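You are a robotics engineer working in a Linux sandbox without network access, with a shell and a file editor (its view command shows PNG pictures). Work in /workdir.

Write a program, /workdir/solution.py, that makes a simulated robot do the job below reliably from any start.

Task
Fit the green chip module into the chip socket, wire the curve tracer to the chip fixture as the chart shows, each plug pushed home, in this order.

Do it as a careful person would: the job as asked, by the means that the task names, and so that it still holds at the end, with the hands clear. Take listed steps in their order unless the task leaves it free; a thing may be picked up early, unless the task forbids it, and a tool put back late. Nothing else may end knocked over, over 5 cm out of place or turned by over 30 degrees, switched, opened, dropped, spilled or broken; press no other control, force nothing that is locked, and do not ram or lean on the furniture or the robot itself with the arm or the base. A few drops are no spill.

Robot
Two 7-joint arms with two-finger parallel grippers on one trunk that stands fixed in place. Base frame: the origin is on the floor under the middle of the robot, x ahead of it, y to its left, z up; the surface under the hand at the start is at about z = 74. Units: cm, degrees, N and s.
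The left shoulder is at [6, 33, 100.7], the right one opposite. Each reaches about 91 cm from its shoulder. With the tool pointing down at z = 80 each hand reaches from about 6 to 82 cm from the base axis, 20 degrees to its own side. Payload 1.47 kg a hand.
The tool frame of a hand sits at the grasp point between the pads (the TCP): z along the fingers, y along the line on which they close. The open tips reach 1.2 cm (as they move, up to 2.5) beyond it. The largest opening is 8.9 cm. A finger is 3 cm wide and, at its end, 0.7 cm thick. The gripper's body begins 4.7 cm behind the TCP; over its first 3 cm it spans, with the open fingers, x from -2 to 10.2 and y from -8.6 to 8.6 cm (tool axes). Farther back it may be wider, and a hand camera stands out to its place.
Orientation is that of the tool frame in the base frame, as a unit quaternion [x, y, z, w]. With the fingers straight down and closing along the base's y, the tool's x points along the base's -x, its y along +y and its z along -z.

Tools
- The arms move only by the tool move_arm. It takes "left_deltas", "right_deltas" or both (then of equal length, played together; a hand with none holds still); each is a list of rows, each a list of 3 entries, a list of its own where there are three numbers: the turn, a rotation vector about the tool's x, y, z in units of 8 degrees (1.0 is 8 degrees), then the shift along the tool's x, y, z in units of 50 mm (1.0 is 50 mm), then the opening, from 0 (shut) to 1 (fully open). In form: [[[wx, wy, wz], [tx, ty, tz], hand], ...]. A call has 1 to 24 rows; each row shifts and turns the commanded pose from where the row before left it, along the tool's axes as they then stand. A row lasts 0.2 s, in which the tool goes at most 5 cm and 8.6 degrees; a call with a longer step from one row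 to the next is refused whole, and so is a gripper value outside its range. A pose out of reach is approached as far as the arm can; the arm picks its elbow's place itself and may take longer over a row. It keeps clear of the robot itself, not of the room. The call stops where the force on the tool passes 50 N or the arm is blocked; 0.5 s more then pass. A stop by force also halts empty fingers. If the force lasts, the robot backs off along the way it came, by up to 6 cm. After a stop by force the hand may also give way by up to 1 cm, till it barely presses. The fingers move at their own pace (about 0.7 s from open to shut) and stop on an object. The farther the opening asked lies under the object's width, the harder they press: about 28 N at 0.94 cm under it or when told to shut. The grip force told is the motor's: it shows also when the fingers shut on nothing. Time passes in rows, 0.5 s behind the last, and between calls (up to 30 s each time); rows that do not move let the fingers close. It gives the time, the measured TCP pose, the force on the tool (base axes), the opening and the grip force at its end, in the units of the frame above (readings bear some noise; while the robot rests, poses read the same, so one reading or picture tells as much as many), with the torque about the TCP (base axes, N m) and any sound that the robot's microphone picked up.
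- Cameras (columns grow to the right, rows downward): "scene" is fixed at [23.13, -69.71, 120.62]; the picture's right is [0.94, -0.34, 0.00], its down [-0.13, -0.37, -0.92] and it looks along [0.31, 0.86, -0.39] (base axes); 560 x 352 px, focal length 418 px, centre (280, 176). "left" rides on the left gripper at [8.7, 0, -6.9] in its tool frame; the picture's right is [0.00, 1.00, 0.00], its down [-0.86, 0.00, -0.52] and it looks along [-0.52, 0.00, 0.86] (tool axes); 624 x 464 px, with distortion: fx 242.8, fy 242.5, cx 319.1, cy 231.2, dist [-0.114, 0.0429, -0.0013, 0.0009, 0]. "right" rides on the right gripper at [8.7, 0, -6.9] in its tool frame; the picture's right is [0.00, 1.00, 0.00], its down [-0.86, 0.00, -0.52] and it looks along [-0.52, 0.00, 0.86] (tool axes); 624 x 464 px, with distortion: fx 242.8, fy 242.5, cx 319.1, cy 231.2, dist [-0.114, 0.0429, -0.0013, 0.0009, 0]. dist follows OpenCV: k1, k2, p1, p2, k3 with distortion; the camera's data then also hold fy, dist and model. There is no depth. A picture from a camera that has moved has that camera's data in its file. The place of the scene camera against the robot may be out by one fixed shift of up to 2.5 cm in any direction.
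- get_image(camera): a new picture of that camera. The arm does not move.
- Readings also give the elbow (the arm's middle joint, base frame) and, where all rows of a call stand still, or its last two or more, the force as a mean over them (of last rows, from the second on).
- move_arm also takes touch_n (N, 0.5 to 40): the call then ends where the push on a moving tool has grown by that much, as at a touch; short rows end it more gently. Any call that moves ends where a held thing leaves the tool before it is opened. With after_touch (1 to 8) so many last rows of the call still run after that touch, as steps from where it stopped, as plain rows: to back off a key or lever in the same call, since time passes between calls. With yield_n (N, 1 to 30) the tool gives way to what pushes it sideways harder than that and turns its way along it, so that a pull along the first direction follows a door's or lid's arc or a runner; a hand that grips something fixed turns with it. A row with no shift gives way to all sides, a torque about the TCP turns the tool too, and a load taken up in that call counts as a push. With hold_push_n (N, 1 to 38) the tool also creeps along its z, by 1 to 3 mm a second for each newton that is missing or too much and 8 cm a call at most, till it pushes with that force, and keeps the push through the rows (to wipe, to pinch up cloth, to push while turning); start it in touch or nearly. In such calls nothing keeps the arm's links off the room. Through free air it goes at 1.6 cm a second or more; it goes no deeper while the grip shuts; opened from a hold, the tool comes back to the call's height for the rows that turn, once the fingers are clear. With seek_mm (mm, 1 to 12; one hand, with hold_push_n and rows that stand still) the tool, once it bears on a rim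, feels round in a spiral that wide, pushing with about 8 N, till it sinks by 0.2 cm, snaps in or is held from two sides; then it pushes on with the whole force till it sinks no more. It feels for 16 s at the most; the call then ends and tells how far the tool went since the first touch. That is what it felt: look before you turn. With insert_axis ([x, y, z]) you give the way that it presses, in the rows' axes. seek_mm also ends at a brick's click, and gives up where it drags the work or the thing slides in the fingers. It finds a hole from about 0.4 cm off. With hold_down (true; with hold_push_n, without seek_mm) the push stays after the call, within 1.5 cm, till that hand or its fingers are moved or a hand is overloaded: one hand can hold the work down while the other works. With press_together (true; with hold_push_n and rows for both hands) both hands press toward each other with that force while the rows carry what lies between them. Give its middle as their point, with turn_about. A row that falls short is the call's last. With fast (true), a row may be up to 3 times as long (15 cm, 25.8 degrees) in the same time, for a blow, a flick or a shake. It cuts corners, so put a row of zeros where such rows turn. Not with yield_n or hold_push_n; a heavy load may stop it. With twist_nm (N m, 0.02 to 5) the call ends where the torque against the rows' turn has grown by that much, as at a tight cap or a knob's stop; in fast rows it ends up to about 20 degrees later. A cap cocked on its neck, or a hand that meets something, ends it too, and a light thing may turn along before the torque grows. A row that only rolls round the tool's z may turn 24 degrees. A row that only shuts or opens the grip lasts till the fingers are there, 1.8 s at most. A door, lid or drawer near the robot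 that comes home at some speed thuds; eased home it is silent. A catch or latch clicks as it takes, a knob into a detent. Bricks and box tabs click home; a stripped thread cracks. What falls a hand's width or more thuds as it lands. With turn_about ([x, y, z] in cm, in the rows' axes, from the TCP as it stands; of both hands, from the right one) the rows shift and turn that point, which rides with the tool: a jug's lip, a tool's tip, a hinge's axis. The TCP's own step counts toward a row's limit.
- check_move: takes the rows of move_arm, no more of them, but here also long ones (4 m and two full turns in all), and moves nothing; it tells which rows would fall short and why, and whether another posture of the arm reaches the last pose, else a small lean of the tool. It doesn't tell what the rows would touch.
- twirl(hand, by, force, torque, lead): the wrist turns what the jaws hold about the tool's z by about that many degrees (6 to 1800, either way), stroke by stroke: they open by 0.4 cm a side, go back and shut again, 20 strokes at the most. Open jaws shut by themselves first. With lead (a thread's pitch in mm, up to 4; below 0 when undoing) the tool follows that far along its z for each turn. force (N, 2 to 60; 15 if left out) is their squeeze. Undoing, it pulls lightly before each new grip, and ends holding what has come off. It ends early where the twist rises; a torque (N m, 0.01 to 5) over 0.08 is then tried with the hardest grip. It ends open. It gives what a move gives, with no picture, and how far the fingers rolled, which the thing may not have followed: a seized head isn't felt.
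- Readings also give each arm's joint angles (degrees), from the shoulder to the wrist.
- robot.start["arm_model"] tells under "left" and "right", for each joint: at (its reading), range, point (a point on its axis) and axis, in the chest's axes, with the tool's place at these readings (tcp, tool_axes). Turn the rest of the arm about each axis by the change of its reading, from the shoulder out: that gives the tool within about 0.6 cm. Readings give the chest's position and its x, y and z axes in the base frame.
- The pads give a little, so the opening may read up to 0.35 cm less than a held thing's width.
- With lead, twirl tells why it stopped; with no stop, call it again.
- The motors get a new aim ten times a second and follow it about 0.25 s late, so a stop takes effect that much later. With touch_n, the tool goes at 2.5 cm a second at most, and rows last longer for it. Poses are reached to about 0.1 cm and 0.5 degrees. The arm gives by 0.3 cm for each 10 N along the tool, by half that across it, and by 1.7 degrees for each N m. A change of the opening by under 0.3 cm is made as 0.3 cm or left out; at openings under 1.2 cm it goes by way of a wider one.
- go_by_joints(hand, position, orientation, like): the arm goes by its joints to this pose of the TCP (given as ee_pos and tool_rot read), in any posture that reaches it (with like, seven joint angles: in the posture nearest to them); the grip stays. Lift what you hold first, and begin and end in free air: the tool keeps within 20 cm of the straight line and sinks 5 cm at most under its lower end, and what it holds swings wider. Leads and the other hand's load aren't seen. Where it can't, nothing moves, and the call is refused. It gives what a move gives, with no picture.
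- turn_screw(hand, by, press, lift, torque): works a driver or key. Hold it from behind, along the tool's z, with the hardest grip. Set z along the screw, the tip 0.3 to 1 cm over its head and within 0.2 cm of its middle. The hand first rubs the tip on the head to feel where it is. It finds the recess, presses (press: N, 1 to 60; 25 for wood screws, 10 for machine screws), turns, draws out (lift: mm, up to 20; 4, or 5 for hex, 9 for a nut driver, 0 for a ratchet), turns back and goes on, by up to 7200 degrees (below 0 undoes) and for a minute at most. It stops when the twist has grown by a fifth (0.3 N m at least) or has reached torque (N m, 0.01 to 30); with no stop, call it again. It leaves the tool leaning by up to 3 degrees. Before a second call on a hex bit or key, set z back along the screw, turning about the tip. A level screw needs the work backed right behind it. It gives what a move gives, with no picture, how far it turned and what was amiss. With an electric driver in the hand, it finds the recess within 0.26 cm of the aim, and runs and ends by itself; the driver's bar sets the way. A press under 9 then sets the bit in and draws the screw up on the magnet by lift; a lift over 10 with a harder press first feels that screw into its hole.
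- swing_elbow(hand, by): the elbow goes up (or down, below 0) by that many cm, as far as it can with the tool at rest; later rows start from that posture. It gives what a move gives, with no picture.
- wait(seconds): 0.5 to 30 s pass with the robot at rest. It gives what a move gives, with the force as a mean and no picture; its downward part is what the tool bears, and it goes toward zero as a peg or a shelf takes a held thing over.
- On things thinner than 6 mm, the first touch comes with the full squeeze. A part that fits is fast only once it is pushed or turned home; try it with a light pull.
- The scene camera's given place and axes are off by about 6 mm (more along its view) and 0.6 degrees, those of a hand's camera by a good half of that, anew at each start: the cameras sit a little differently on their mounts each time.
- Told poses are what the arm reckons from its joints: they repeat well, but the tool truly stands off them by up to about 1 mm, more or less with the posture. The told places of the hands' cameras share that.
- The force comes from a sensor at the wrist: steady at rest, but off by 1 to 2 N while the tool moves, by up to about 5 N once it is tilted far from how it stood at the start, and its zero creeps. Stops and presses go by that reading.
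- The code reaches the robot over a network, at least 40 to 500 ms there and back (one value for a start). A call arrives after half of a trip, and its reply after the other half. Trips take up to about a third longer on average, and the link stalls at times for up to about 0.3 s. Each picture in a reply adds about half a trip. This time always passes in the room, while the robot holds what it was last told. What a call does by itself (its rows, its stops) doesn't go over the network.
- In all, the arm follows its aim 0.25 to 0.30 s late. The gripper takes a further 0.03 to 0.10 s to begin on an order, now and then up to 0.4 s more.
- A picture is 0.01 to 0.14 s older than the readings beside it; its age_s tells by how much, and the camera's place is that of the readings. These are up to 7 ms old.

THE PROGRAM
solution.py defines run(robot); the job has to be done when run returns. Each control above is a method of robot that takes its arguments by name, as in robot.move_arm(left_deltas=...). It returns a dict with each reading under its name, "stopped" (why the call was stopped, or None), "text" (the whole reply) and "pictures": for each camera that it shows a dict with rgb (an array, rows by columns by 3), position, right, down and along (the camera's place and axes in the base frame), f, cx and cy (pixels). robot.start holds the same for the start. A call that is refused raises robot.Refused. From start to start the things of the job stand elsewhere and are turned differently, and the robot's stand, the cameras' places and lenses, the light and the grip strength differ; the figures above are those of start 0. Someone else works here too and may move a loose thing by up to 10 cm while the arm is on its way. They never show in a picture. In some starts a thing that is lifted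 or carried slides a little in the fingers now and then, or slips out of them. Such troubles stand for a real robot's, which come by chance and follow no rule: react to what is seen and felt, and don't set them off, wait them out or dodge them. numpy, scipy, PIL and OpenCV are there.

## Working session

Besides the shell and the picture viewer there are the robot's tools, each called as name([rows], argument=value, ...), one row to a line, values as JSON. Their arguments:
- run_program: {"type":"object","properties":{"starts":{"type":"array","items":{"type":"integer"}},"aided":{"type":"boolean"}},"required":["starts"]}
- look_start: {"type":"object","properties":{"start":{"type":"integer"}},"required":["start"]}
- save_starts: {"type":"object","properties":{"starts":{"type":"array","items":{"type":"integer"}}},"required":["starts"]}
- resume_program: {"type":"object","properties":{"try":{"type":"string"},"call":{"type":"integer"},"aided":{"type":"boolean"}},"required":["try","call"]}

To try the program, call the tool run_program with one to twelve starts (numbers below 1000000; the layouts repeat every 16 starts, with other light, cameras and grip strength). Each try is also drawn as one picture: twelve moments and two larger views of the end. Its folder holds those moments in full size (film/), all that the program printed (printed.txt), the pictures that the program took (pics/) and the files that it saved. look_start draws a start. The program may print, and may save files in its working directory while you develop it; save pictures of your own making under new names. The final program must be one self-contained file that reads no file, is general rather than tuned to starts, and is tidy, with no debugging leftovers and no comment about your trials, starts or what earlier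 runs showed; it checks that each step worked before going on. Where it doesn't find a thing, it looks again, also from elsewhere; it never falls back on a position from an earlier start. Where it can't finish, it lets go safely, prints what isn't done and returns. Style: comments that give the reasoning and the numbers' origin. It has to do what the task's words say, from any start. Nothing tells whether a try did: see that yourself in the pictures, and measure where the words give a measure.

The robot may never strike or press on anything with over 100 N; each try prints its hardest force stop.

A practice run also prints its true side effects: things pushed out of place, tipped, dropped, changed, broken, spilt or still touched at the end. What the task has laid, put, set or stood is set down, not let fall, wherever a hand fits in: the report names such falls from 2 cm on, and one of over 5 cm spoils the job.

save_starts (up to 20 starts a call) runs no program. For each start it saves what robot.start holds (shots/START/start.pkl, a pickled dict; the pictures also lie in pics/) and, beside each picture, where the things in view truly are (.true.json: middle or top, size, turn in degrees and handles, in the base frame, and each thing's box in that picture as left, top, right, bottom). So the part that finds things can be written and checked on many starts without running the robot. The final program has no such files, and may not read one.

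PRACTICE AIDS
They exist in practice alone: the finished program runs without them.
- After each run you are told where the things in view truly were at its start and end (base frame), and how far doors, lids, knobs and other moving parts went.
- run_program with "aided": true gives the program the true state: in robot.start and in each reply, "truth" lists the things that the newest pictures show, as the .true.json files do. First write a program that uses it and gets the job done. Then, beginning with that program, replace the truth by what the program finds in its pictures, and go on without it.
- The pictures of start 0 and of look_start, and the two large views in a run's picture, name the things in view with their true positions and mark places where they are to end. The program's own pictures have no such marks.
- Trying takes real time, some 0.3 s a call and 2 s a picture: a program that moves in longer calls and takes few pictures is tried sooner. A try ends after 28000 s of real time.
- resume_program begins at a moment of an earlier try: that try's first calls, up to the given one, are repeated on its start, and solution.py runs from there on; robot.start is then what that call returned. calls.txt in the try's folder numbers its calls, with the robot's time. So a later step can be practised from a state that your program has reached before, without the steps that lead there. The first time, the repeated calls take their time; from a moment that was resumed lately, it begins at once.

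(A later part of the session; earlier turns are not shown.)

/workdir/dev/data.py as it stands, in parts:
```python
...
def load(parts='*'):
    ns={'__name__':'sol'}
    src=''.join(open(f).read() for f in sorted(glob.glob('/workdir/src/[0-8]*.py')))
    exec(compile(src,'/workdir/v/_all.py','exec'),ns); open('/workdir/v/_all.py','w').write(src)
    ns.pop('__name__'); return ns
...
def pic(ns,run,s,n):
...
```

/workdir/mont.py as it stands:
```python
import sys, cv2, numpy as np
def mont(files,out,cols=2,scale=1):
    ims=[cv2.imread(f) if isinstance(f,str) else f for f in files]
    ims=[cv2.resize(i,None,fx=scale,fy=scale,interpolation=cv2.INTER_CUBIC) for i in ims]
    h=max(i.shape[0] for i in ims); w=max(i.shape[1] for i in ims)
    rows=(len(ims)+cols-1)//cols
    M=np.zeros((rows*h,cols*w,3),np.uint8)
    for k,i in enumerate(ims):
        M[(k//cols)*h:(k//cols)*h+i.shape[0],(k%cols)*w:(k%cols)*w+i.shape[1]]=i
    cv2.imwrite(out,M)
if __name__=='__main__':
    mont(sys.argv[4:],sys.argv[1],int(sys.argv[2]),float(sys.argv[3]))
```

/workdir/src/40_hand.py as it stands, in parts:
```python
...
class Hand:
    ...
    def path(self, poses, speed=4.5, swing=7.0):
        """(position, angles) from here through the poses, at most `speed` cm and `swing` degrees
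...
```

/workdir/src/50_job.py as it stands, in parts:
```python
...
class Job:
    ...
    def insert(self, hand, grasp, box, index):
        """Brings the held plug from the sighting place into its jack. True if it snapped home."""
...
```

```bash
cd /workdir; cat src/30_things.py; cat dev/hook.py; cat dev/data.py
```

```text
# ---------------------------------------------------------------- things on the table
BARREL = 1.2  # a plug: 1.5 pin, 3.0 barrel of this diameter, 1.0 strain relief
AXIS = TABLE + BARREL / 2
CHIP = np.array([3.4, 2.6, 1.6])  # the module's green body
SOCKET = np.array([4.25, 3.45, 0.6])  # the socket's rim, outside
SOCKET_BACK = 3.8  # its middle, behind the fixture's face


def local_white(image, step, size):
    """The white level round each cell, with everything narrower than `size` closed over."""
    level = cv2.GaussianBlur(image.max(-1), (0, 0), 0.1 / step)
    cells = round(size / step) | 1
    return np.maximum(cv2.morphologyEx(level, cv2.MORPH_CLOSE, np.ones((cells, cells))), 0.3)


def block(x0, x1, y0, y1, step=0.1):
    x, y = np.meshgrid(np.linspace(x0, x1, max(2, round((x1 - x0) / step) + 1)),
                       np.linspace(y0, y1, max(2, round((y1 - y0) / step) + 1)))
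    return np.c_[x.ravel(), y.ravel()]


def both_sides(x0, x1, y0, y1):
    return np.r_[block(x0, x1, y0, y1), block(x0, x1, -y1, -y0)]


def border(half, near, far):
    """Points in a band from `near` to `far` outside a rectangle (negative: inside)."""
    (a, b), keep = half, 0.3
    return np.r_[both_sides(keep - a, a - keep, b + near, b + far),
                 both_sides(keep - b, b - keep, a + near, a + far)[:, ::-1]]


def spread(pose, shifts, turns):
    """Poses (x, y, yaw) on a grid round one."""
    return np.stack(np.meshgrid(shifts, shifts, turns), -1).reshape(-1, 3) + pose


class TopView:
    """A picture laid flat on a level plane, sorted into colours, with hidden parts left out."""

    def __init__(self, view, boxes, middle, size, step=0.1):
        self.view, self.patch = view, level_patch(middle, *size, step)
        self.image = view.sample(self.patch.points)
        self.seen = view.sees(self.patch.points)
        for box in boxes:
            x, y, z = np.meshgrid([-0.2, box.depth + 30], np.array([-1, 1]) * (box.length / 2 + 0.2),
                                  [0, box.height + 0.1])
            self.hide(box.point(x, y, z).reshape(-1, 3))
            for index in box.plugged:
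                x, y, z = np.meshgrid([0, -4.2], box.offsets[index] + np.array([-0.9, 0.9]),
                                      box.jack_height + np.array([-0.8, 0.8]))
                self.hide(box.point(x, y, z).reshape(-1, 3))
        shade = local_white(self.image, step, 2.6)
        self.maps = {name: m * self.seen for name, m in colour_maps(self.image, shade).items()}
        busy = np.max(list(self.maps.values()), 0)
        self.bare = (self.seen & (busy < 0.45) & (self.image.min(-1) > 0.3)).astype(np.float32)

    def hide(self, corners):
        eye = self.view.origin
        scale = (eye[2] - self.patch.middle[2]) / np.maximum(eye[2] - corners[:, 2], 0.5)
        cells = self.patch.cell(eye + (corners - eye) * scale[:, None])
        covered = np.zeros(self.seen.shape, np.uint8)
        cv2.fillConvexPoly(covered, cv2.convexHull(np.round(cells).astype(np.int32)), 1)
        self.seen &= covered == 0

    def means(self, values, points, poses):
        """For each pose (x, y, yaw), the mean of a map over points given in that pose's frame."""
        poses = np.atleast_2d(poses)
        spin = np.exp(1j * np.radians(poses[:, 2:]))
        spots = (points @ [1, 1j]) * spin + (poses[:, :2] - self.patch.middle[:2]) @ [[1], [1j]]
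        cells = np.stack([spots.real, spots.imag], -1) / self.patch.step + self.patch.half
        return cv2.remap(values, cells.astype(np.float32), None, cv2.INTER_LINEAR).mean(1)

    def fit(self, terms, poses):
        """The pose near the given ones where a shape, [(map, points, weight)], fits best."""
        for shift, angle in ((0.12, 4.0), (0.05, 1.5), (0.02, 0.5), (0, 0)):
            scores = sum(w * self.means(values, points, poses) for values, points, w in terms)
            best = poses[np.argmax(scores)]
            poses = spread(best, np.arange(-2, 3) * shift, np.arange(-2, 3) * angle)
        return best, scores.max()

    def blobs(self, values, diameter, level):
        """Middles of the places where a disc of this diameter is filled to this level."""
        kernel = disc(diameter / self.patch.step).astype(np.float32)
        filled = cv2.filter2D(values, -1, kernel / kernel.sum())
        inside = (filled > level).astype(np.uint8)
        _, _, stats, middles = cv2.connectedComponentsWithStats(inside)
        return [self.patch.point(*middle) for stat, middle in zip(stats[1:], middles[1:])
                if stat[cv2.CC_STAT_AREA] * self.patch.step ** 2 < 14]

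    def slant(self, pose):
        """How far an upright centimetre is spread along and across a thing at this pose."""
        sight = (at_height(pose, self.patch.middle[2]) - self.view.origin) @ turn("z", pose[2])
        return np.abs(sight[:2] / sight[2])


def find_plugs(top, colour):
    """Poses of the loose plugs of a colour, best first: the barrel's middle, the pin's heading."""
    own, found = top.maps[colour], []
    for middle in top.blobs(own, 0.9, 0.72):
        poses = spread([*middle[:2], 0], [-0.8, -0.4, 0, 0.4, 0.8], np.arange(0, 360, 12))
        half = np.array([1.5, 0.6])
        for _ in range(2):
            a, b = half
            pose, score = top.fit([(own, block(0.1 - a, a - 0.1, 0.05 - b, b - 0.05, 0.15), 1.0),
                                   (own, both_sides(-1.3, 1.3, b + 0.05, b + 0.45), -0.7),
                                   (own, block(a + 0.1, a + 0.9, -0.5, 0.5), -0.5),  # the bare pin
                                   (own, both_sides(-a - 0.9, -a - 0.1, 0.45, 0.7), -0.3),
                                   (own, block(-a - 1.5, -a - 0.2, -0.1, 0.1), 0.4)], poses)
            along, across = top.slant(pose)
            half, poses = np.array([1.5 + 0.45 * along, 0.6 * np.hypot(1, across)]), pose[None]
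        on_table = top.means(top.bare, border(half, 0.5, 2.0), pose)[0] > 0.3
        if score > 0.8 and on_table and all(np.hypot(*(pose - p)[:2]) > 1 for _, p in found):
            found.append((score, pose))
    return [pose for _, pose in sorted(found, key=lambda item: -item[0])]


def plug_in_jack(view, box, index, colour):
    """How far the barrel of the plug in a jack stands out from the panel; None without a plug."""
    patch = level_patch(box.jack(index) - 2 * heading(box.yaw), 8, 5, 0.05, box.yaw)
    own = colour_maps(view.sample(patch.points), 0.8)[colour]
    x, y = patch.u[0] - 2, np.abs(patch.v[:, 0])
    if own[y < 0.3][:, (x > -2.6) & (x < -0.6)].mean() < 0.6:
        return None
    # The barrel ends where the colour no longer reaches the sides of the strain relief.
    width = own[y < 0.9].sum(0) * patch.step
    return -x[(x < -2) & (width < 0.8 * np.median(width[(x > -2.4) & (x < -1)]))].max(initial=-6)


def follow_cord(top, colour, plug):
    """Poses a centimetre apart along the cord behind a plug, each heading back toward it."""
    pose = np.r_[plug[:2] - 2.0 * heading(plug[2])[:2], plug[2]]
    line, path = block(-2.2, -0.3, -0.1, 0.1), []
    for _ in range(50):
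        poses = spread(pose, [0], np.arange(-50, 51, 5))
        # Looking 2 cm ahead, and a liking for straight on, carry the search across other cords.
        cover = top.means(top.maps[colour], line, poses)
        best = np.argmax(cover - np.abs(poses[:, 2] - pose[2]) / 500)
        if cover[best] < 0.25:
            break
        pose = poses[best] - np.r_[heading(poses[best, 2])[:2], 0]
        path.append(pose)
    return path


def find_chip(top):
    """The module's pose (yaw along its long side) in a top view at half its height, or None."""
    maps = colour_maps(top.image, local_white(top.image, top.patch.step, 6.0))
    green, black = np.clip(1.6 * maps["green"], 0, 1) * top.seen, maps["black"] * top.seen
    body = cv2.morphologyEx(np.clip(green + black, 0, 1), cv2.MORPH_CLOSE, disc(0.6 / top.patch.step))
    best = (1.1, None)
    for middle in top.blobs(body, 2.2, 0.8):
        # Its upper face appears displaced away from the camera: a black chip between green ends.
        sight = middle - top.view.origin
        lid = np.r_[sight[:2] * 0.6 * CHIP[2] / -sight[2], 0]
        for yaw in range(0, 180, 30):
            pose, shifts = np.array([*middle[:2], yaw]), np.arange(-2, 3) * 0.3
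            for _ in range(2):
                half = (CHIP[:2] + CHIP[2] * top.slant(pose)) / 2
                inside, outside = border(half, -0.3, 0), border(half, 0, 0.3)
                pose, fit = top.fit([(body, inside, 0.6), (green, inside, 0.4), (green, outside, -0.7),
                                     (body, outside, -0.3)], spread(pose, shifts, [-10, 0, 10]))
                shifts = [0]
            ends = min(top.means(green, block(1.2 * end, 1.5 * end, -0.9, 0.9), pose + lid)[0] for end in (-1, 1))
            chip = top.means(black, block(-0.8, 0.8, -0.6, 0.6), pose + lid)[0]
            score = fit + min(ends, 0.4) + min(chip, 0.4)
            if score > best[0]:
                best = (score, pose)
    return best[1]


def find_socket(view, fixture):
    """The socket's pose from above: a rectangle in the navy top that has no blue in it."""
    middle = fixture.point(SOCKET_BACK, 0, fixture.height + SOCKET[2] / 2)
    top = TopView(view, [], middle, (12, 12), 0.04)
    tint = (top.image[..., 2] - top.image[..., 0]) / (top.image[..., 2] + 0.05)
    plain = np.clip((0.42 - tint) / 0.3, 0, 1) * np.clip((0.6 - top.image[..., 2]) / 0.2, 0, 1)
    start = np.array([*middle[:2], fixture.yaw])
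    half = (SOCKET[:2] + SOCKET[2] * top.slant(start)) / 2
    pose, score = top.fit([(plain, border(half, -0.3, 0), 1.0), (plain, border(half, 0, 0.3), -1.0)],
                          spread(start, np.arange(-4, 5) * 0.2, [0]))
    return pose if score > 0.35 else None


# ---------------------------------------------------------------- the chart
def chart_row(values, patch):
    """The two dots (cells) of the chart's line in one colour, or None."""
    small, large = (np.hypot(*np.mgrid[-14:15, -14:15]) * patch.step < r for r in (0.7, 1.6))
    halo = large & (np.hypot(*np.mgrid[-14:15, -14:15]) * patch.step > 1.2)
    roundness = cv2.filter2D(values, -1, (small / small.sum() - halo / halo.sum()).astype(np.float32))
    dots = np.argwhere((roundness > 0.45) & (roundness == cv2.dilate(roundness, disc(11))))[:, ::-1]
    thick, best = cv2.dilate(values, disc(5)), (0.75, None)
    for left in dots:
        for right in dots:
            run, rise = (right - left) * patch.step
            if 14 < run < 27 and abs(rise) < 0.25 * run:
                cols, rows = np.round(np.linspace(left, right, 40)).astype(int).T
                beside = values[np.clip(rows + [[-7], [7]], 0, len(values) - 1), cols]
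                score = (np.percentile(thick[rows, cols], 15) - beside.mean(1).max()
                         + min(roundness[left[1], left[0]], roundness[right[1], right[0]]))
                if score > best[0]:
                    best = (score, np.array([left, right], float))
    return best[1]


def read_chart(view, face_view, fixture):
    """[(colour, fixture jack index)] in the chart's order from the top, or None.

    Each row is a line in the lead's colour, from the tracer's jack of that colour to a digit.
    The fixture's jacks are numbered in the same type, so its face supplies the samples.
    """
    # The chart leans back by some 35 degrees, about 23 cm behind the fixture's face.
    patch = Patch(fixture.point(23, -5, 12), heading(-90), turn("y", 35) @ -UP, 80, 44, 0.12)
    image = view.sample(patch.points)
    shade = local_white(image, patch.step, 3.2)
    rows = {name: chart_row(values * view.sees(patch.points), patch)
            for name, values in colour_maps(image, shade).items()}
    if any(row is None for row in rows.values()):
        return None
    order = sorted(rows, key=lambda name: rows[name][1, 1])
    down = (rows[order[-1]][1] - rows[order[0]][1]) / (len(order) - 1)
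    ink, likeness = 1 - image.mean(-1) / shade, []
    for name in order:
        left, right = rows[name]
        # On the sheet a digit is 0.245 of the line's length past its end and rows are 0.172 of
        # it apart. Cut out at this scale, it is as large as those on the fixture at 0.05 cm.
        axes = np.c_[(right - left) / 240, down / 0.172 / 240]
        corner = right + 0.245 * (right - left) - axes @ [28, 28]
        digit = cv2.warpAffine(ink, np.c_[axes, corner], (57, 57),
                               flags=cv2.INTER_CUBIC | cv2.WARP_INVERSE_MAP)
        likeness.append([])
        for offset in fixture.offsets:
            sample = Patch(fixture.point(0, offset, fixture.jack_height + 2.1),
                           heading(fixture.yaw - 90), -UP, 1.7, 2.0, 0.05)
            sample = cv2.GaussianBlur(face_view.sample(sample.points).min(-1), (0, 0), 1.0)
            likeness[-1].append(cv2.matchTemplate(digit, sample, cv2.TM_CCOEFF_NORMED).max())
    likeness = np.array(likeness)
    _, jacks = linear_sum_assignment(-likeness)
    if (jacks != likeness.argmax(1)).any() or likeness.max(1).min() < 0.75:
        return None
    return list(zip(order, jacks.tolist()))




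# ======================================================================== DEV ONLY
import builtins as _b, pickle as _pk, time as _tm, traceback as _tb, inspect as _ins
_log = open("log.txt", "w")
np.set_printoptions(precision=2, suppress=True, linewidth=200)
def note(*a): _b.print("  #", *a, file=_log, flush=True)
def print(*a): _b.print("PRINT", *a, file=_log, flush=True); _b.print(*a)
class _Proxy:
    def __init__(s, r): s._r = r; s.start = r.start; s.Refused = r.Refused; s.n = 0; s.k = 0; s.truth = r.start.get("truth"); s.t0 = _tm.time()
    def _who(s):
        return "/".join(f.function for f in _ins.stack(0)[2:9] if f.function not in ("play", "move", "call", "run", "_real_run", "<module>", "_run_code", "_run_module_as_main", "wire", "wire_box", "hold", "shift", "look"))[:46]
    def __getattr__(s, name):
        def call(**kw):
            s.k += 1
            try: r = getattr(s._r, name)(**kw)
            except s.Refused as e:
                note("REFUSED", name, e); raise
            if name == "get_image":
                s.n += 1; s.truth = r.get("truth"); cam = kw["camera"]; p = dict(r["pictures"][cam])
                p["png"] = cv2.imencode(".png", p.pop("rgb")[..., ::-1])[1]
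                job = globals().get("_job")
                st = None if job is None else dict(boxes=[(b.pose, dict(b.plugged)) for b in job.boxes], hands={h.name: (h.mount.copy(), h.width, h.position, h.axes, None if h.fingers is None else np.packbits(h.fingers)) for h in job.hands})
                _pk.dump(dict(pic=p, cam=cam, truth=s.truth, state=st), open(f"p{s.n:03d}.pkl", "wb"))
                _b.print(f"{s.k} PIC {s.n} {cam} {s._who()}", file=_log, flush=True)
            elif name == "check_move":
                _b.print(s.k, "check", r["text"][:160].replace("\n", " "), file=_log, flush=True)
            else:
                h = kw.get("hand") or ("left" if "left_deltas" in kw else "right")
                o = {k: v for k, v in kw.items() if k not in ("left_deltas", "right_deltas", "hand", "like", "position", "orientation")}
                ex = [l for l in r["text"].split("\n") if l and not l.startswith(("left_", "right_", "chest", "time_s"))]
                ex = " | ".join(l[:150] for l in ex if "as much as was asked" not in l and "joints allow a turn" not in l)
                _b.print(s.k, f"[{r['time_s']:.0f}/{_tm.time()-s.t0:.0f}]", h[0].upper(), s._who(), len(kw.get(h + "_deltas", [])), o or "", r[h + "_ee_pos"], "F", r[h + "_contact_force"], "w", r[h + "_gripper_width"], "j", [round(r[h + "_joint angles"][i]) for i in (0, 1, 2, 6)], "STOP" if r["stopped"] else "", ex, file=_log, flush=True)
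            return r
        return call
_init = Job.__init__
def _init2(self, robot):
    global _job
    _init(self, robot); _job = self
Job.__init__ = _init2
_real_run = run
def run(robot):
    try: (globals().get("experiment") or _real_run)(_Proxy(robot))
    except Exception:
        _tb.print_exc(file=_log); _log.flush(); raise
import sys,glob,pickle,numpy as np,cv2,importlib.util,os
sys.path.insert(0,'/workdir')
from mont import mont
np.set_printoptions(precision=2,suppress=True,linewidth=200)
def load(parts='*'):
    ns={'__name__':'sol'}
    src=''.join(open(f).read() for f in sorted(glob.glob('/workdir/src/[0-8]*.py')))
    exec(compile(src,'/workdir/v/_all.py','exec'),ns); open('/workdir/v/_all.py','w').write(src)
    ns.pop('__name__'); return ns
RUNS={int(r.split('start')[1]):r for r in glob.glob('/workdir/runs/009_*')+glob.glob('/workdir/runs/010_*')}
def shot(s,name):
    f=glob.glob(f'{RUNS[s]}/snap_*_{name}.pkl')
    if not f: return None
    d=pickle.load(open(f[0],'rb')); return list(d['pictures'].values())[0],d['truth']
def truth(s):
    T={}
    for f in sorted(glob.glob(f'{RUNS[s]}/snap_*.pkl')):
        for t in pickle.load(open(f,'rb'))['truth']:
            L=T.setdefault(t['name'],[]); c=np.array(t.get('centre',t.get('top')))
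            if not any(np.linalg.norm(c-np.array(o.get('centre',o.get('top'))))<2 for o in L): L.append(t)
    return T
def u8(a): return np.clip(a*200,0,255).astype(np.uint8)[...,::-1].copy() if a.ndim==3 else cv2.cvtColor(np.clip(a*200,0,255).astype(np.uint8),cv2.COLOR_GRAY2BGR)
def scene(ns,s):
    tp,fp,mounts,masks=pickle.load(open('/workdir/v/cal.pkl','rb'))[s]
    tr,fx=ns['make_boxes'](); tr.pose=tp; fx.pose=fp
    def view(name):
        sh=shot(s,name)
        if sh is None: return None
        h='L' if 'L' in name else 'R'; v=ns['View'](sh[0],mounts[h]); v.clear=masks[h]; return v
    return tr,fx,view
def ticks(im,p,every=1):
    for a in np.arange(-60,61,every):
        c=int(round(a/p.step+p.half[0])); r=int(round(a/p.step+p.half[1])); n=10 if a%5==0 else 4
        if 0<=c<im.shape[1]: im[:n,c]=(255,0,255); im[::8,c]=(255,0,255) if a%5==0 else im[::8,c]
        if 0<=r<im.shape[0]: im[r,:n]=(255,0,255); im[r,::8]=(255,0,255) if a%5==0 else im[r,::8]
    return im
def pic(ns,run,s,n):
    d=pickle.load(open(f'/workdir/runs/{run:03d}_start{s}/p{n:03d}.pkl','rb')); p=dict(d['pic']); p['rgb']=cv2.imdecode(p['png'],1)[...,::-1].copy()
    boxes=ns['make_boxes']()
    for b,(pose,pl) in zip(boxes,d['state']['boxes']): b.pose=pose; b.plugged=pl
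    mount,width,pos,axes,fing=d['state']['hands'][d['cam']][:5]
    v=ns['View'](p,mount)
    if fing is not None:
        class H: pass
        h=H(); h.fingers=np.unpackbits(fing).reshape(p['rgb'].shape[:2]); h.width=width; ns['Hand'].mask(h,v)
    v.truth=d['truth']; v.tcp=pos; v.tool=axes; v.width=width
    return v,boxes
```

```bash
cd /workdir; wc -l runs/013_start*/log.txt; grep -n "PRINT\|STOP" runs/013_start51/log.txt | cut -c1-200 | head -50; ./lg 013 51 | grep -n "" | sed -n 45,130p
```

```text
   473 runs/013_start48/log.txt
   540 runs/013_start49/log.txt
   579 runs/013_start50/log.txt
  1381 runs/013_start51/log.txt
   698 runs/013_start53/log.txt
   507 runs/013_start55/log.txt
   575 runs/013_start56/log.txt
   557 runs/013_start57/log.txt
  1866 runs/013_start58/log.txt
   572 runs/013_start60/log.txt
  1373 runs/013_start62/log.txt
    71 runs/013_start63/log.txt
  9192 total
24:PRINT Chart: red to jack 2, yellow to jack 3, green to jack 8, blue to jack 6, black to jack 5
42:36 [44/65] R seat_chip/fit_chip 5 {'touch_n': 3} [62.1, -14.53, 85.52] F [0.1, 0.1, 0.3] w 2.61 j [45, 34, -33, -173] STOP 
48:41 [51/72] R seat_chip/fit_chip 9 {'touch_n': 4} [62.16, -14.56, 86.52] F [-0.1, 0.4, 0.4] w 0.0 j [45, 33, -32, -172] STOP 
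73:61 [76/110] R free_lead/free_leads 24 {'touch_n': 3} [60.43, -39.56, 78.72] F [0.6, 3.3, -1.2] w 1.25 j [-60, 53, 64, -70] STOP 
78:65 [82/126] L tipped/__enter__/free_lead/free_leads 12 {'touch_n': 2} [56.92, -10.48, 82.63] F [-0.5, 0.0, 0.6] w 0.0 j [60, 53, -32, -154] STOP 
81:67 [90/156] R free_lead/free_leads 24 {'touch_n': 6.0} [52.63, -39.5, 78.65] F [1.7, 2.1, -0.6] w 1.25 j [-75, 45, 70, -68] STOP 
86:71 [99/176] R free_lead/free_leads 16 {'touch_n': 3} [52.21, -39.31, 78.64] F [3.3, 3.5, -1.1] w 1.25 j [-76, 45, 71, -67] STOP 
91:75 [106/196] L tipped/__enter__/free_lead/free_leads 12 {'touch_n': 2} [57.39, -10.44, 82.75] F [-0.2, 0.3, 0.3] w 0.0 j [58, 53, -29, -154] STOP 
102:84 [125/250] R set_down/free_lead/free_leads 4 {'touch_n': 3} [46.47, -39.45, 76.69] F [-0.1, 0.3, 0.0] w 1.25 j [-84, 41, 73, -65] STOP 
116:94 [140/272] L rake/pick_plug 1 {'touch_n': 4} [58.04, 5.36, 77.33] F [-0.1, 0.6, 0.8] w 0.0 j [72, 40, -37, -63] STOP 
129:103 [156/297] L rake/pick_plug 1 {'touch_n': 4} [57.88, 5.01, 77.02] F [0.2, 0.5, -0.1] w 0.0 j [83, 49, -48, -98] STOP 
130:104 [159/305] L rake/pick_plug 9 {'touch_n': 12} [53.9, 4.59, 77.65] F [0.1, 0.4, 0.2] w 0.0 j [89, 44, -48, -97] STOP stops so far: 1, the hardest at 50 N | stopped in row 9 (left hand): the forc
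148:117 [178/335] L set_down/lay_plug 6 {'touch_n': 6.0} [54.88, 3.26, 79.51] F [2.0, -3.4, -2.0] w 1.25 j [165, -48, -120, 12] STOP stops so far: 1, the hardest at 50 N
150:119 [181/346] L set_down/lay_plug 4 {'touch_n': 3} [54.91, 3.64, 76.79] F [-0.1, 0.8, 0.7] w 1.25 j [166, -51, -123, 14] STOP stops so far: 1, the hardest at 50 N
162:128 [196/365] L take/pick_plug 5 {'touch_n': 4} [54.41, 4.53, 76.88] F [0.3, 0.9, 1.3] w 1.82 j [162, -51, -121, 2] STOP stops so far: 1, the hardest at 50 N
166:130 [200/378] L set_down/lay_plug 5 {'touch_n': 6.0} [54.4, 4.21, 79.45] F [1.8, -2.1, -1.6] w 1.25 j [161, -50, -118, 1] STOP stops so far: 1, the hardest at 50 N
168:132 [202/387] L set_down/lay_plug 4 {'touch_n': 3} [54.37, 4.51, 76.87] F [0.2, 0.6, 0.0] w 1.25 j [162, -52, -121, 2] STOP stops so far: 1, the hardest at 50 N
191:149 [231/458] L insert/connect 6 {'touch_n': 4} [56.96, 13.52, 80.15] F [0.5, 0.5, -0.4] w 1.19 j [142, -65, -102, -120] STOP stops so far: 1, the hardest at 50 N
203:158 [260/534] R brace/insert/connect 7 {'touch_n': 4} [68.47, 1.32, 84.16] F [0.0, 0.5, 2.1] w 0.0 j [-21, 79, 76, -142] STOP stops so far: 1, the hardest at 50 N
240:187 [295/602] L set_down/lay_plug/connect 5 {'touch_n': 6.0} [54.52, 3.28, 79.53] F [1.4, -1.1, -1.0] w 1.25 j [165, -47, -123, -3] STOP stops so far: 1, the hardest at 50 N
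242:189 [297/612] L set_down/lay_plug/connect 4 {'touch_n': 3} [54.36, 3.37, 76.76] F [0.5, 1.1, 0.5] w 1.25 j [166, -49, -125, -1] STOP stops so far: 1, the hardest at 50 N
257:200 [315/650] L set_down/lay_plug/connect 4 {'touch_n': 6.0} [54.11, 4.12, 79.89] F [1.7, -1.5, -1.8] w 1.25 j [162, -49, -120, -11] STOP stops so far: 1, the hardest at 50 N
275:214 [336/701] L set_down/lay_plug/connect 4 {'touch_n': 6.0} [53.98, 3.03, 79.71] F [1.7, -2.1, -1.7] w 1.19 j [164, -49, -121, -12] STOP stops so far: 1, the hardest at 50 N
292:227 [358/746] L set_down/lay_plug/connect 4 {'touch_n': 6.0} [53.64, 2.84, 79.69] F [1.5, -1.8, -1.4] w 1.25 j [164, -49, -121, -9] STOP stops so far: 1, the hardest at 50 N
294:229 [361/754] L set_down/lay_plug/connect 4 {'touch_n': 3} [53.63, 2.95, 76.86] F [0.1, 1.5, 0.3] w 1.25 j [165, -52, -124, -8] STOP stops so far: 1, the hardest at 50 N
309:240 [378/783] L set_down/lay_plug/connect 4 {'touch_n': 6.0} [53.45, 2.66, 80.01] F [1.3, -1.1, -1.6] w 1.25 j [164, -48, -121, -8] STOP stops so far: 1, the hardest at 50 N
326:253 [398/827] L set_down/lay_plug/connect 4 {'touch_n': 6.0} [53.19, 2.68, 79.79] F [1.5, -1.5, -1.2] w 1.25 j [164, -48, -121, -6] STOP stops so far: 1, the hardest at 50 N
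328:255 [401/838] L set_down/lay_plug/connect 4 {'touch_n': 3} [53.07, 2.83, 76.86] F [0.1, 0.7, 0.1] w 1.25 j [165, -51, -124, -5] STOP stops so far: 1, the hardest at 50 N
343:266 [418/872] L set_down/lay_plug/connect 4 {'touch_n': 6.0} [52.8, 2.61, 79.97] F [2.0, -2.3, -2.1] w 1.25 j [164, -47, -121, -6] STOP stops so far: 1, the hardest at 50 N
345:268 [421/882] L set_down/lay_plug/connect 4 {'touch_n': 3} [52.77, 2.71, 76.87] F [0.0, 1.2, -0.1] w 1.25 j [165, -50, -124, -4] STOP stops so far: 1, the hardest at 50 N
360:279 [439/922] L set_down/lay_plug/connect 5 {'touch_n': 6.0} [52.51, 2.44, 79.75] F [1.8, -1.8, -1.8] w 1.19 j [164, -48, -121, -4] STOP stops so far: 1, the hardest at 50 N
377:292 [460/969] L set_down/lay_plug/connect 5 {'touch_n': 6.0} [52.38, 2.25, 79.97] F [1.2, -1.3, -1.5] w 1.25 j [164, -48, -120, -3] STOP stops so far: 1, the hardest at 50 N
379:294 [462/981] L set_down/lay_plug/connect 4 {'touch_n': 3} [52.31, 2.43, 76.86] F [-0.1, 0.9, 0.0] w 1.25 j [165, -50, -123, -2] STOP stops so far: 1, the hardest at 50 N
394:305 [480/1018] L set_down/lay_plug/connect 5 {'touch_n': 6.0} [52.08, 2.15, 79.89] F [2.2, -2.0, -2.0] w 1.19 j [164, -48, -120, -3] STOP stops so far: 1, the hardest at 50 N
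412:319 [502/1068] L set_down/lay_plug/connect 5 {'touch_n': 6.0} [51.86, 2.01, 79.97] F [1.3, -1.7, -1.6] w 1.19 j [164, -47, -120, -2] STOP stops so far: 1, the hardest at 50 N
414:321 [505/1079] L set_down/lay_plug/connect 4 {'touch_n': 3} [51.82, 2.13, 76.85] F [-0.5, 0.9, 0.1] w 1.19 j [165, -50, -123, 0] STOP stops so far: 1, the hardest at 50 N
429:332 [523/1117] L set_down/lay_plug/connect 5 {'touch_n': 6.0} [51.53, 1.88, 79.79] F [1.9, -2.3, -1.6] w 1.25 j [164, -47, -120, 0] STOP stops so far: 1, the hardest at 50 N
431:334 [526/1127] L set_down/lay_plug/connect 4 {'touch_n': 3} [51.49, 1.99, 76.86] F [0.0, 0.7, -0.3] w 1.25 j [166, -50, -123, 2] STOP stops so far: 1, the hardest at 50 N
433:PRINT Trouble: the yellow plug would not go into the curve tracer
448:345 [544/1165] L set_down/lay_plug 5 {'touch_n': 6.0} [51.19, 1.7, 79.88] F [1.8, -1.9, -1.6] w 1.19 j [164, -47, -120, 1] STOP stops so far: 1, the hardest at 50 N
450:347 [546/1177] L set_down/lay_plug 4 {'touch_n': 3} [51.11, 1.76, 76.85] F [0.1, 1.2, -0.1] w 1.19 j [166, -50, -123, 3] STOP stops so far: 1, the hardest at 50 N
462:356 [561/1199] L take/pick_plug 5 {'touch_n': 4} [50.76, 1.78, 76.87] F [-0.2, 1.1, -0.2] w 2.21 j [166, -49, -123, 5] STOP stops so far: 1, the hardest at 50 N
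466:358 [565/1212] L set_down/lay_plug 5 {'touch_n': 6.0} [50.96, 1.61, 80.27] F [1.0, -1.1, -1.9] w 1.19 j [163, -47, -119, 3] STOP stops so far: 1, the hardest at 50 N
480:369 [582/1243] L take/pick_plug 5 {'touch_n': 4} [50.67, 1.81, 76.88] F [-0.1, 0.6, 0.0] w 2.24 j [165, -50, -122, 4] STOP stops so far: 1, the hardest at 50 N
485:372 [587/1259] L set_down/lay_plug 5 {'touch_n': 6.0} [50.73, 1.57, 80.34] F [2.1, -2.3, -2.3] w 1.25 j [163, -47, -118, 2] STOP stops so far: 1, the hardest at 50 N
487:374 [590/1271] L set_down/lay_plug 4 {'touch_n': 3} [50.66, 1.86, 76.86] F [-0.1, 0.8, -0.4] w 1.19 j [165, -50, -122, 4] STOP stops so far: 1, the hardest at 50 N
503:385 [608/1306] L set_down/lay_plug 5 {'touch_n': 6.0} [51.01, 0.87, 80.26] F [1.2, -1.4, -1.6] w 1.19 j [164, -48, -119, 3] STOP stops so far: 1, the hardest at 50 N
505:387 [611/1316] L set_down/lay_plug 4 {'touch_n': 3} [50.97, 1.0, 76.85] F [-0.5, 0.9, -0.3] w 1.19 j [166, -51, -122, 5] STOP stops so far: 1, the hardest at 50 N
528:404 [642/1403] L insert/connect 6 {'touch_n': 4} [56.67, 5.45, 80.22] F [-0.1, 1.4, -0.7] w 1.25 j [147, -70, -101, -117] STOP stops so far: 1, the hardest at 50 N
530:405 [645/1413] L insert/connect 4 {'hold_push_n': 8, 'seek_mm': 5, 'insert_axis': [-1, 0, 0]} [57.56, 5.45, 80.36] F [-0.8, 0.9, -1.1] w 1.25 j [150, -71, -102, -119] STOP the left tool went since
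45:38 [46/67] R grip/seat_chip/fit_chip 1  [62.19, -14.63, 85.49] F [0.0, 0.1, -0.1] w 3.8 j [45, 34, -33, -173]  
46:39 [47/68] R seat_chip/fit_chip 1  [62.11, -14.51, 87.97] F [0.1, 0.3, -0.2] w 3.8 j [45, 32, -34, -172]  
47:40 [49/69] R grip/seat_chip/fit_chip 1  [62.15, -14.53, 88.01] F [0.0, 0.3, -0.1] w 0.0 j [45, 32, -34, -172]  
48:41 [51/72] R seat_chip/fit_chip 9 {'touch_n': 4} [62.16, -14.56, 86.52] F [-0.1, 0.4, 0.4] w 0.0 j [45, 33, -32, -172] STOP 
49:42 [52/73] R press/seat_chip/fit_chip 2  [62.16, -14.56, 86.49] F [-3.9, -0.5, 7.9] w 0.0 j [44, 33, -32, -173]  
50:43 [53/75] R press/seat_chip/fit_chip 2  [62.16, -14.56, 86.47] F [-6.7, -1.1, 13.0] w 0.0 j [44, 33, -32, -173]  
51:44 [54/77] R press/seat_chip/fit_chip 2  [62.15, -14.55, 86.46] F [-9.4, -1.7, 17.7] w 0.0 j [44, 33, -32, -173]  
52:45 [55/78] R press/seat_chip/fit_chip 1  [62.15, -14.55, 86.45] F [-11.1, -2.3, 21.1] w 0.0 j [44, 33, -32, -173]  
53:46 [56/80] R press/seat_chip/fit_chip 1  [62.15, -14.55, 86.45] F [-12.0, -2.4, 22.8] w 0.0 j [44, 33, -32, -173]  
54:  # chip pressed [0.   0.03 0.99] [-12.   -2.4  22.8]
55:47 [57/81] R travel/chip_seated/fit_chip 2  [62.01, -14.64, 93.6] F [0.1, 0.0, -0.3] w 0.0 j [44, 28, -32, -170]  
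56:48 PIC 13 right chip_seated/fit_chip
57:  # chip seated? 0.7116095 [-0.18  0.05 -2.5 ]
58:49 [61/86] R travel/lookout/free_leads 7  [49.52, -39.28, 99.5] F [-0.1, -0.2, -0.3] w 0.0 j [-89, 58, 111, -147]  
59:50 PIC 14 right lookout/free_leads
60:51 [63/88] R travel/lookout/search/seek_plug/free_lead 4  [47.16, -22.09, 99.47] F [0.2, -0.2, -0.3] w 0.0 j [-73, 49, 111, -128]  
61:52 PIC 15 right lookout/search/seek_plug/free_lead/free_leads
62:53 check every row is in reach
63:54 [67/92] R travel/hover/pick_plug/free_lead/free_leads 12  [63.54, -40.38, 86.97] F [-0.2, 0.1, 0.4] w 2.21 j [-58, 50, 69, -78]  
64:55 PIC 16 right hover/pick_plug/free_lead/free_leads
65:  # yellow wide [ 63.52 -40.44 280.  ] near [([ 63.41, -40.54, 277.5 ])]
66:  # grasp {'cost': (0.0), 'position': ([ 63.33, -39.95,  76.65]), 'angles': ((277.5), 0, 0), 'opening': 2.2, 'square': True, 'along': 0.0, 'twist': 0.0}
67:56 [68/95] R travel/take/pick_plug/free_lead/free_leads 3  [63.36, -39.88, 79.09] F [0.1, 0.1, 0.4] w 2.21 j [-55, 56, 63, -72]  
68:57 [69/96] R take/pick_plug/free_lead/free_leads 1  [63.28, -39.95, 78.16] F [-0.1, 0.0, -0.1] w 2.21 j [-55, 56, 62, -72]  
69:58 [71/97] R take/pick_plug/free_lead/free_leads 4 {'touch_n': 4} [63.38, -39.97, 76.67] F [0.0, -0.1, -0.1] w 2.21 j [-54, 58, 60, -72]  
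70:59 [72/98] R grip/take/pick_plug/free_lead/free_leads 1  [63.39, -39.96, 76.68] F [-0.1, 0.1, 0.1] w 1.25 j [-54, 58, 60, -72]  
71:  # took [ 63.33 -39.95  76.65] ((277.5), 0, 0) short 0.05 width 1.25
72:60 [73/102] R free_lead/free_leads 1 {'touch_n': 6.0} [63.35, -39.76, 78.68] F [0.0, 3.1, -1.2] w 1.25 j [-55, 56, 62, -72]  
73:61 [76/110] R free_lead/free_leads 24 {'touch_n': 3} [60.43, -39.56, 78.72] F [0.6, 3.3, -1.2] w 1.25 j [-60, 53, 64, -70] STOP 
74:  # pinned [ 0.6  3.3 -1.2]
75:62 [77/112] R free_lead/free_leads 1  [61.56, -39.79, 78.59] F [0.1, 3.2, -1.3] w 1.25 j [-59, 54, 64, -71]  
76:63 check every row is in reach
77:64 [80/120] L travel/tipped/__enter__/free_lead/free_leads 9  [55.37, -10.43, 82.54] F [0.8, -0.2, 0.1] w 0.0 j [63, 51, -33, -154]  
78:65 [82/126] L tipped/__enter__/free_lead/free_leads 12 {'touch_n': 2} [56.92, -10.48, 82.63] F [-0.5, 0.0, 0.6] w 0.0 j [60, 53, -32, -154] STOP 
79:66 [85/132] L tipped/__enter__/free_lead/free_leads 8 {'touch_n': 20} [57.45, -10.52, 83.48] F [-10.1, 2.7, -2.5] w 0.0 j [58, 54, -31, -154]  
80:  # tipped [-0.93  3.94  9.48] [-10.1   2.7  -2.5]
81:67 [90/156] R free_lead/free_leads 24 {'touch_n': 6.0} [52.63, -39.5, 78.65] F [1.7, 2.1, -0.6] w 1.25 j [-75, 45, 70, -68] STOP 
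82:  # drawn [ 1.7  2.1 -0.6] [ 6.12 -0.04 -0.03]
83:68 [93/160] L tipped/__exit__/free_lead/free_leads 9  [56.33, -10.43, 82.04] F [0.3, 0.1, 0.3] w 0.0 j [59, 53, -31, -154]  
84:69 [94/162] L tipped/__exit__/free_lead/free_leads 1  [54.83, -10.45, 82.07] F [0.1, 0.0, 0.4] w 0.0 j [62, 50, -31, -154]  
85:70 [97/171] L travel/tipped/__exit__/free_lead/free_leads 10  [49.35, 21.37, 99.5] F [0.1, 0.3, -0.1] w 0.0 j [66, -8, -49, -160]  
86:71 [99/176] R free_lead/free_leads 16 {'touch_n': 3} [52.21, -39.31, 78.64] F [3.3, 3.5, -1.1] w 1.25 j [-76, 45, 71, -67] STOP 
87:  # pinned [ 3.3  3.5 -1.1]
88:72 [100/179] R free_lead/free_leads 1  [53.25, -39.62, 78.58] F [0.0, 0.2, -0.4] w 1.25 j [-74, 46, 70, -68]  
89:73 check every row is in reach
90:74 [103/188] L travel/tipped/__enter__/free_lead/free_leads 9  [55.4, -10.36, 82.72] F [0.2, 0.3, -0.1] w 0.0 j [61, 50, -30, -154]  
91:75 [106/196] L tipped/__enter__/free_lead/free_leads 12 {'touch_n': 2} [57.39, -10.44, 82.75] F [-0.2, 0.3, 0.3] w 0.0 j [58, 53, -29, -154] STOP 
92:76 [109/202] L tipped/__enter__/free_lead/free_leads 8 {'touch_n': 20} [57.8, -10.43, 83.44] F [-11.9, 2.9, -4.3] w 0.0 j [55, 55, -28, -153]  
93:  # tipped [-0.58  4.04  9.44] [-11.9   2.9  -4.3]
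94:77 [113/216] R free_lead/free_leads 17 {'touch_n': 6.0} [46.55, -39.47, 78.73] F [0.7, 0.3, -0.4] w 1.25 j [-88, 39, 78, -68]  
95:  # drawn [ 0.7  0.3 -0.4] [ 0.04 -0.01  0.05]
96:78 [116/222] L tipped/__exit__/free_lead/free_leads 9  [57.41, -10.39, 82.62] F [0.2, 0.3, 0.3] w 0.0 j [57, 53, -29, -153]  
97:79 [117/224] L tipped/__exit__/free_lead/free_leads 1  [55.87, -10.24, 82.51] F [0.4, 0.0, 0.4] w 0.0 j [59, 50, -29, -153]  
98:80 [120/233] L travel/tipped/__exit__/free_lead/free_leads 9  [49.15, 21.39, 99.47] F [-0.3, -0.1, 0.2] w 0.0 j [63, -8, -45, -160]  
99:81 [120/236] R free_lead/free_leads 1 {'touch_n': 3} [46.5, -39.42, 78.72] F [0.4, 0.5, -0.2] w 1.25 j [-88, 39, 78, -68]  
100:82 [122/241] R set_down/free_lead/free_leads 2 {'touch_n': 6.0} [46.5, -39.47, 80.13] F [2.0, 1.0, -0.7] w 1.25 j [-90, 38, 81, -69]  
101:83 [123/244] R set_down/free_lead/free_leads 1  [46.44, -39.37, 77.86] F [0.2, 0.7, -0.4] w 1.25 j [-86, 40, 76, -66]  
102:84 [125/250] R set_down/free_lead/free_leads 4 {'touch_n': 3} [46.47, -39.45, 76.69] F [-0.1, 0.3, 0.0] w 1.25 j [-84, 41, 73, -65] STOP 
103:85 [126/253] R grip/set_down/free_lead/free_leads 1  [46.46, -39.45, 76.69] F [0.0, 0.2, -0.1] w 2.21 j [-84, 41, 73, -65]  
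104:86 [129/259] R travel/lookout/free_lead/free_leads 15  [46.98, -22.07, 99.5] F [0.0, 0.3, -0.2] w 2.21 j [-75, 46, 111, -130]  
105:87 PIC 17 right lookout/free_lead/free_leads
106:88 PIC 18 left lookout/survey
107:  # next green {'black': ['yellow', 'green'], 'blue': ['yellow', 'green', 'black'], 'green': ['yellow'], 'yellow': ['green'], 'red': ['yellow', 'green', 'black']}
108:89 check every row is in reach
109:90 [132/262] R make_way/travel/hover/pick_plug 2  [46.93, -24.93, 99.5] F [-0.5, 0.4, -0.4] w 2.21 j [-80, 49, 113, -132]  
110:91 [135/266] L travel/hover/pick_plug 15  [57.99, 4.99, 87.07] F [0.6, 0.5, 0.4] w 2.21 j [63, 37, -44, -69]  
111:92 PIC 19 left hover/pick_plug
112:  # yellow wide [ 57.96   5.04 100.5 ] near [([ 57.64,   5.37, 102.  ])]
113:  # grasp None
114:  # rake [57.64  5.37 74.6 ] gap 2.669354821773341 (-269.962693054984, 0, -35)
115:93 [138/269] L travel/rake/pick_plug 8  [58.06, 5.39, 78.57] F [0.3, 0.6, 0.6] w 0.0 j [73, 39, -40, -64]  
116:94 [140/272] L rake/pick_plug 1 {'touch_n': 4} [58.04, 5.36, 77.33] F [-0.1, 0.6, 0.8] w 0.0 j [72, 40, -37, -63] STOP 
117:95 [142/280] L rake/pick_plug 10 {'touch_n': 12} [53.26, 5.39, 77.41] F [0.0, 0.5, 0.0] w 0.0 j [81, 37, -42, -61]  
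118:96 [143/281] L rake/pick_plug 1  [53.75, 5.35, 78.85] F [0.4, 0.4, 0.2] w 0.0 j [83, 36, -45, -61]  
119:97 [147/285] L travel/lookout/survey 16  [49.27, 21.49, 99.5] F [0.5, 0.3, 0.3] w 0.0 j [89, -16, -68, -152]  
120:98 PIC 20 left lookout/survey
121:  # next green {'black': ['yellow', 'green'], 'blue': ['yellow', 'green', 'black'], 'green': ['yellow'], 'yellow': ['green'], 'red': ['yellow', 'green', 'black']}
122:99 check every row is in reach
123:100 [152/289] L travel/hover/pick_plug 16  [57.14, 4.63, 87.01] F [0.1, 0.7, 0.2] w 2.21 j [76, 47, -64, -71]  
124:101 PIC 21 left hover/pick_plug
125:  # yellow wide [ 57.14   4.74 107.  ] near [([ 56.78,   5.  , 108.5 ])]
126:  # grasp None
127:  # rake [56.78  5.   74.6 ] gap 3.52750604147945 (-269.962693054984, 0, -30)
128:102 [155/293] L travel/rake/pick_plug 7  [57.81, 5.08, 78.55] F [0.1, 0.4, 0.1] w 0.0 j [86, 48, -52, -97]  
129:103 [156/297] L rake/pick_plug 1 {'touch_n': 4} [57.88, 5.01, 77.02] F [0.2, 0.5, -0.1] w 0.0 j [83, 49, -48, -98] STOP 
130:104 [159/305] L rake/pick_plug 9 {'touch_n': 12} [53.9, 4.59, 77.65] F [0.1, 0.4, 0.2] w 0.0 j [89, 44, -48, -97] STOP stops so far: 1, the hardest at 50 N | stopped in row 9 (left hand): the force on the tool passed its limit at 
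```

```bash
cd /workdir; ./pv 13 51 14 15 17 18 20 22
```

```text
(no output)
```

View /workdir/v/p.png

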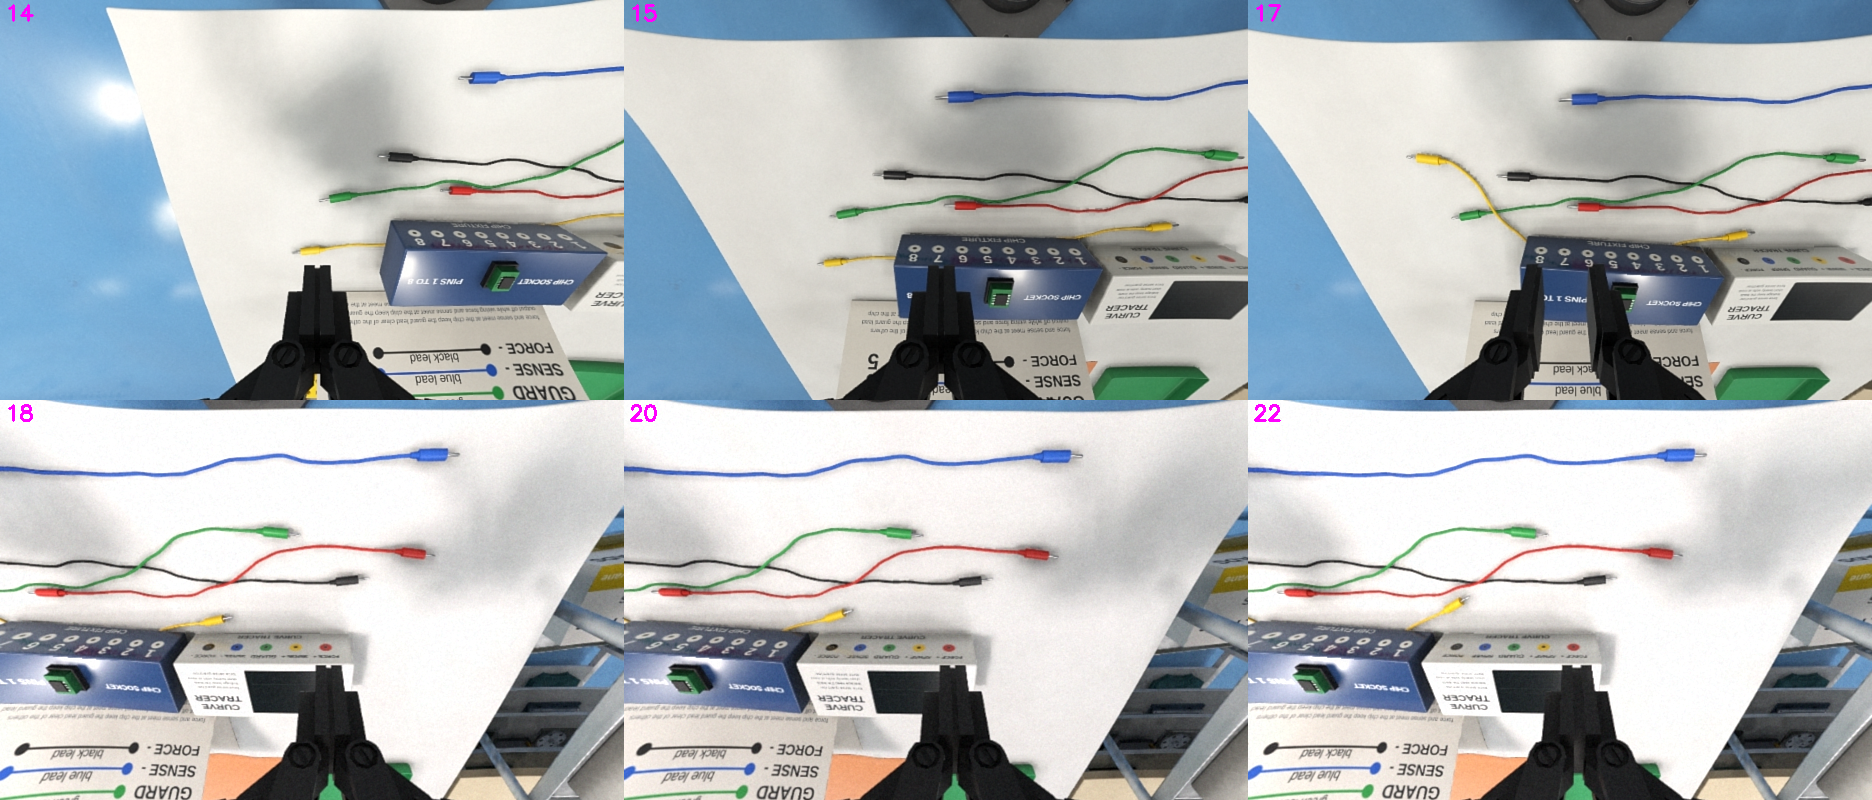

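```bash
cd /workdir; cat dev/e_trap.py; ls runs/013_start51 | grep -v pkl; ls runs/013_start51/film runs/013_start51/pics | head -40; python3 - <<'E'
import sys; sys.path.insert(0,'dev')
from data import *
ns=load()
ims=[]
for s,n in ((51,16),(51,4),(62,16),(62,4)):
    v,b=pic(ns,13,s,n)
    ims.append(cv2.resize(v.rgb[60:330,80:560,::-1],None,fx=2,fy=2,interpolation=cv2.INTER_CUBIC))
cv2.imwrite('v/p.png',np.vstack([np.hstack(ims[:2]),np.hstack(ims[2:])]))
E
```

```text
def experiment(robot):
    job = Job(robot); job.get_bearings(); job.phantoms = []
    R, L, F = job.right, job.left, job.fixture
    job.fit_chip()
    def low():
        R.opening = 2.2
        job.travel(R, F.point(3, -13.75 - 13, 11), F.yaw + 80, 55); R.look()
    job.lookout(R)
    rows = R.rows([(F.point(-4, 12, 6), 0), (F.point(10, 45, 6), 0)], 15)
    r = robot._r.check_move(right_deltas=rows); note(r.keys(), r["text"])
    r = robot._r.check_move(right_deltas=rows[:1]); note(r.keys(), r["text"])
    best = None
    for view in job.search(R):
        wide = job.table_view(view)
        P = [(F.local(at_height(p, 0))[0], c, p) for c in ("yellow", "black") for p in find_plugs(wide, c) if F.local(at_height(p, 0))[1] < -14]
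        if P and max(P)[0] > -1: break
    _, colour, pose = max(P); note(colour, F.local(at_height(pose, 0)))
    for _ in range(3):
        g = job.pick_plug(R, wide, colour, pose)
        if g is not None: break
        wide = job.table_view(job.lookout(R, (3, -17))); pose = min(find_plugs(wide, colour), key=lambda p: p[1])
    job.travel(L, F.point(-16, 18, 16), -40, 40); L.look()
    R.shift(0.6 * UP)
    for i in range(14):
        l = F.local(R.position)
        step = -2.5 * heading(F.yaw) if l[0] > -19 else 2.5 * heading(F.yaw - 90)
        ok = R.shift(step, touch_n=14)
        note(F.local(R.position), R.force, ok)
        if i % 3 == 2: L.look()
        if not ok: break
    L.look()
    R.shift(-0.6 * UP); R.grip(2.2)
    job.lookout(R, (0, -5)); job.lookout(L)
    R.look()
    job.travel(R, F.point(-15, -10, 8), F.yaw + 20, 60); R.look()
calls.txt
film
film.png
log.txt
pics
printed.txt
solution.py
runs/013_start51/film:
00_0s.png
01_49s.png
02_97s.png
03_156s.png
04_262s.png
05_407s.png
06_565s.png
07_747s.png
08_928s.png
09_1142s.png
10_1408s.png
11_1667s.png

runs/013_start51/pics:
000_left.json
000_left.png
000_right.json
000_right.png
000_scene.json
000_scene.png
006_left.json
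006_left.png
009_left.json
009_left.png
012_left.json
012_left.png
014_left.json
014_left.png
015_right.json
015_right.png
017_right.json
017_right.png
020_right.json
020_right.png
022_right.json
022_right.png
024_right.json
024_right.png
027_right.json
```

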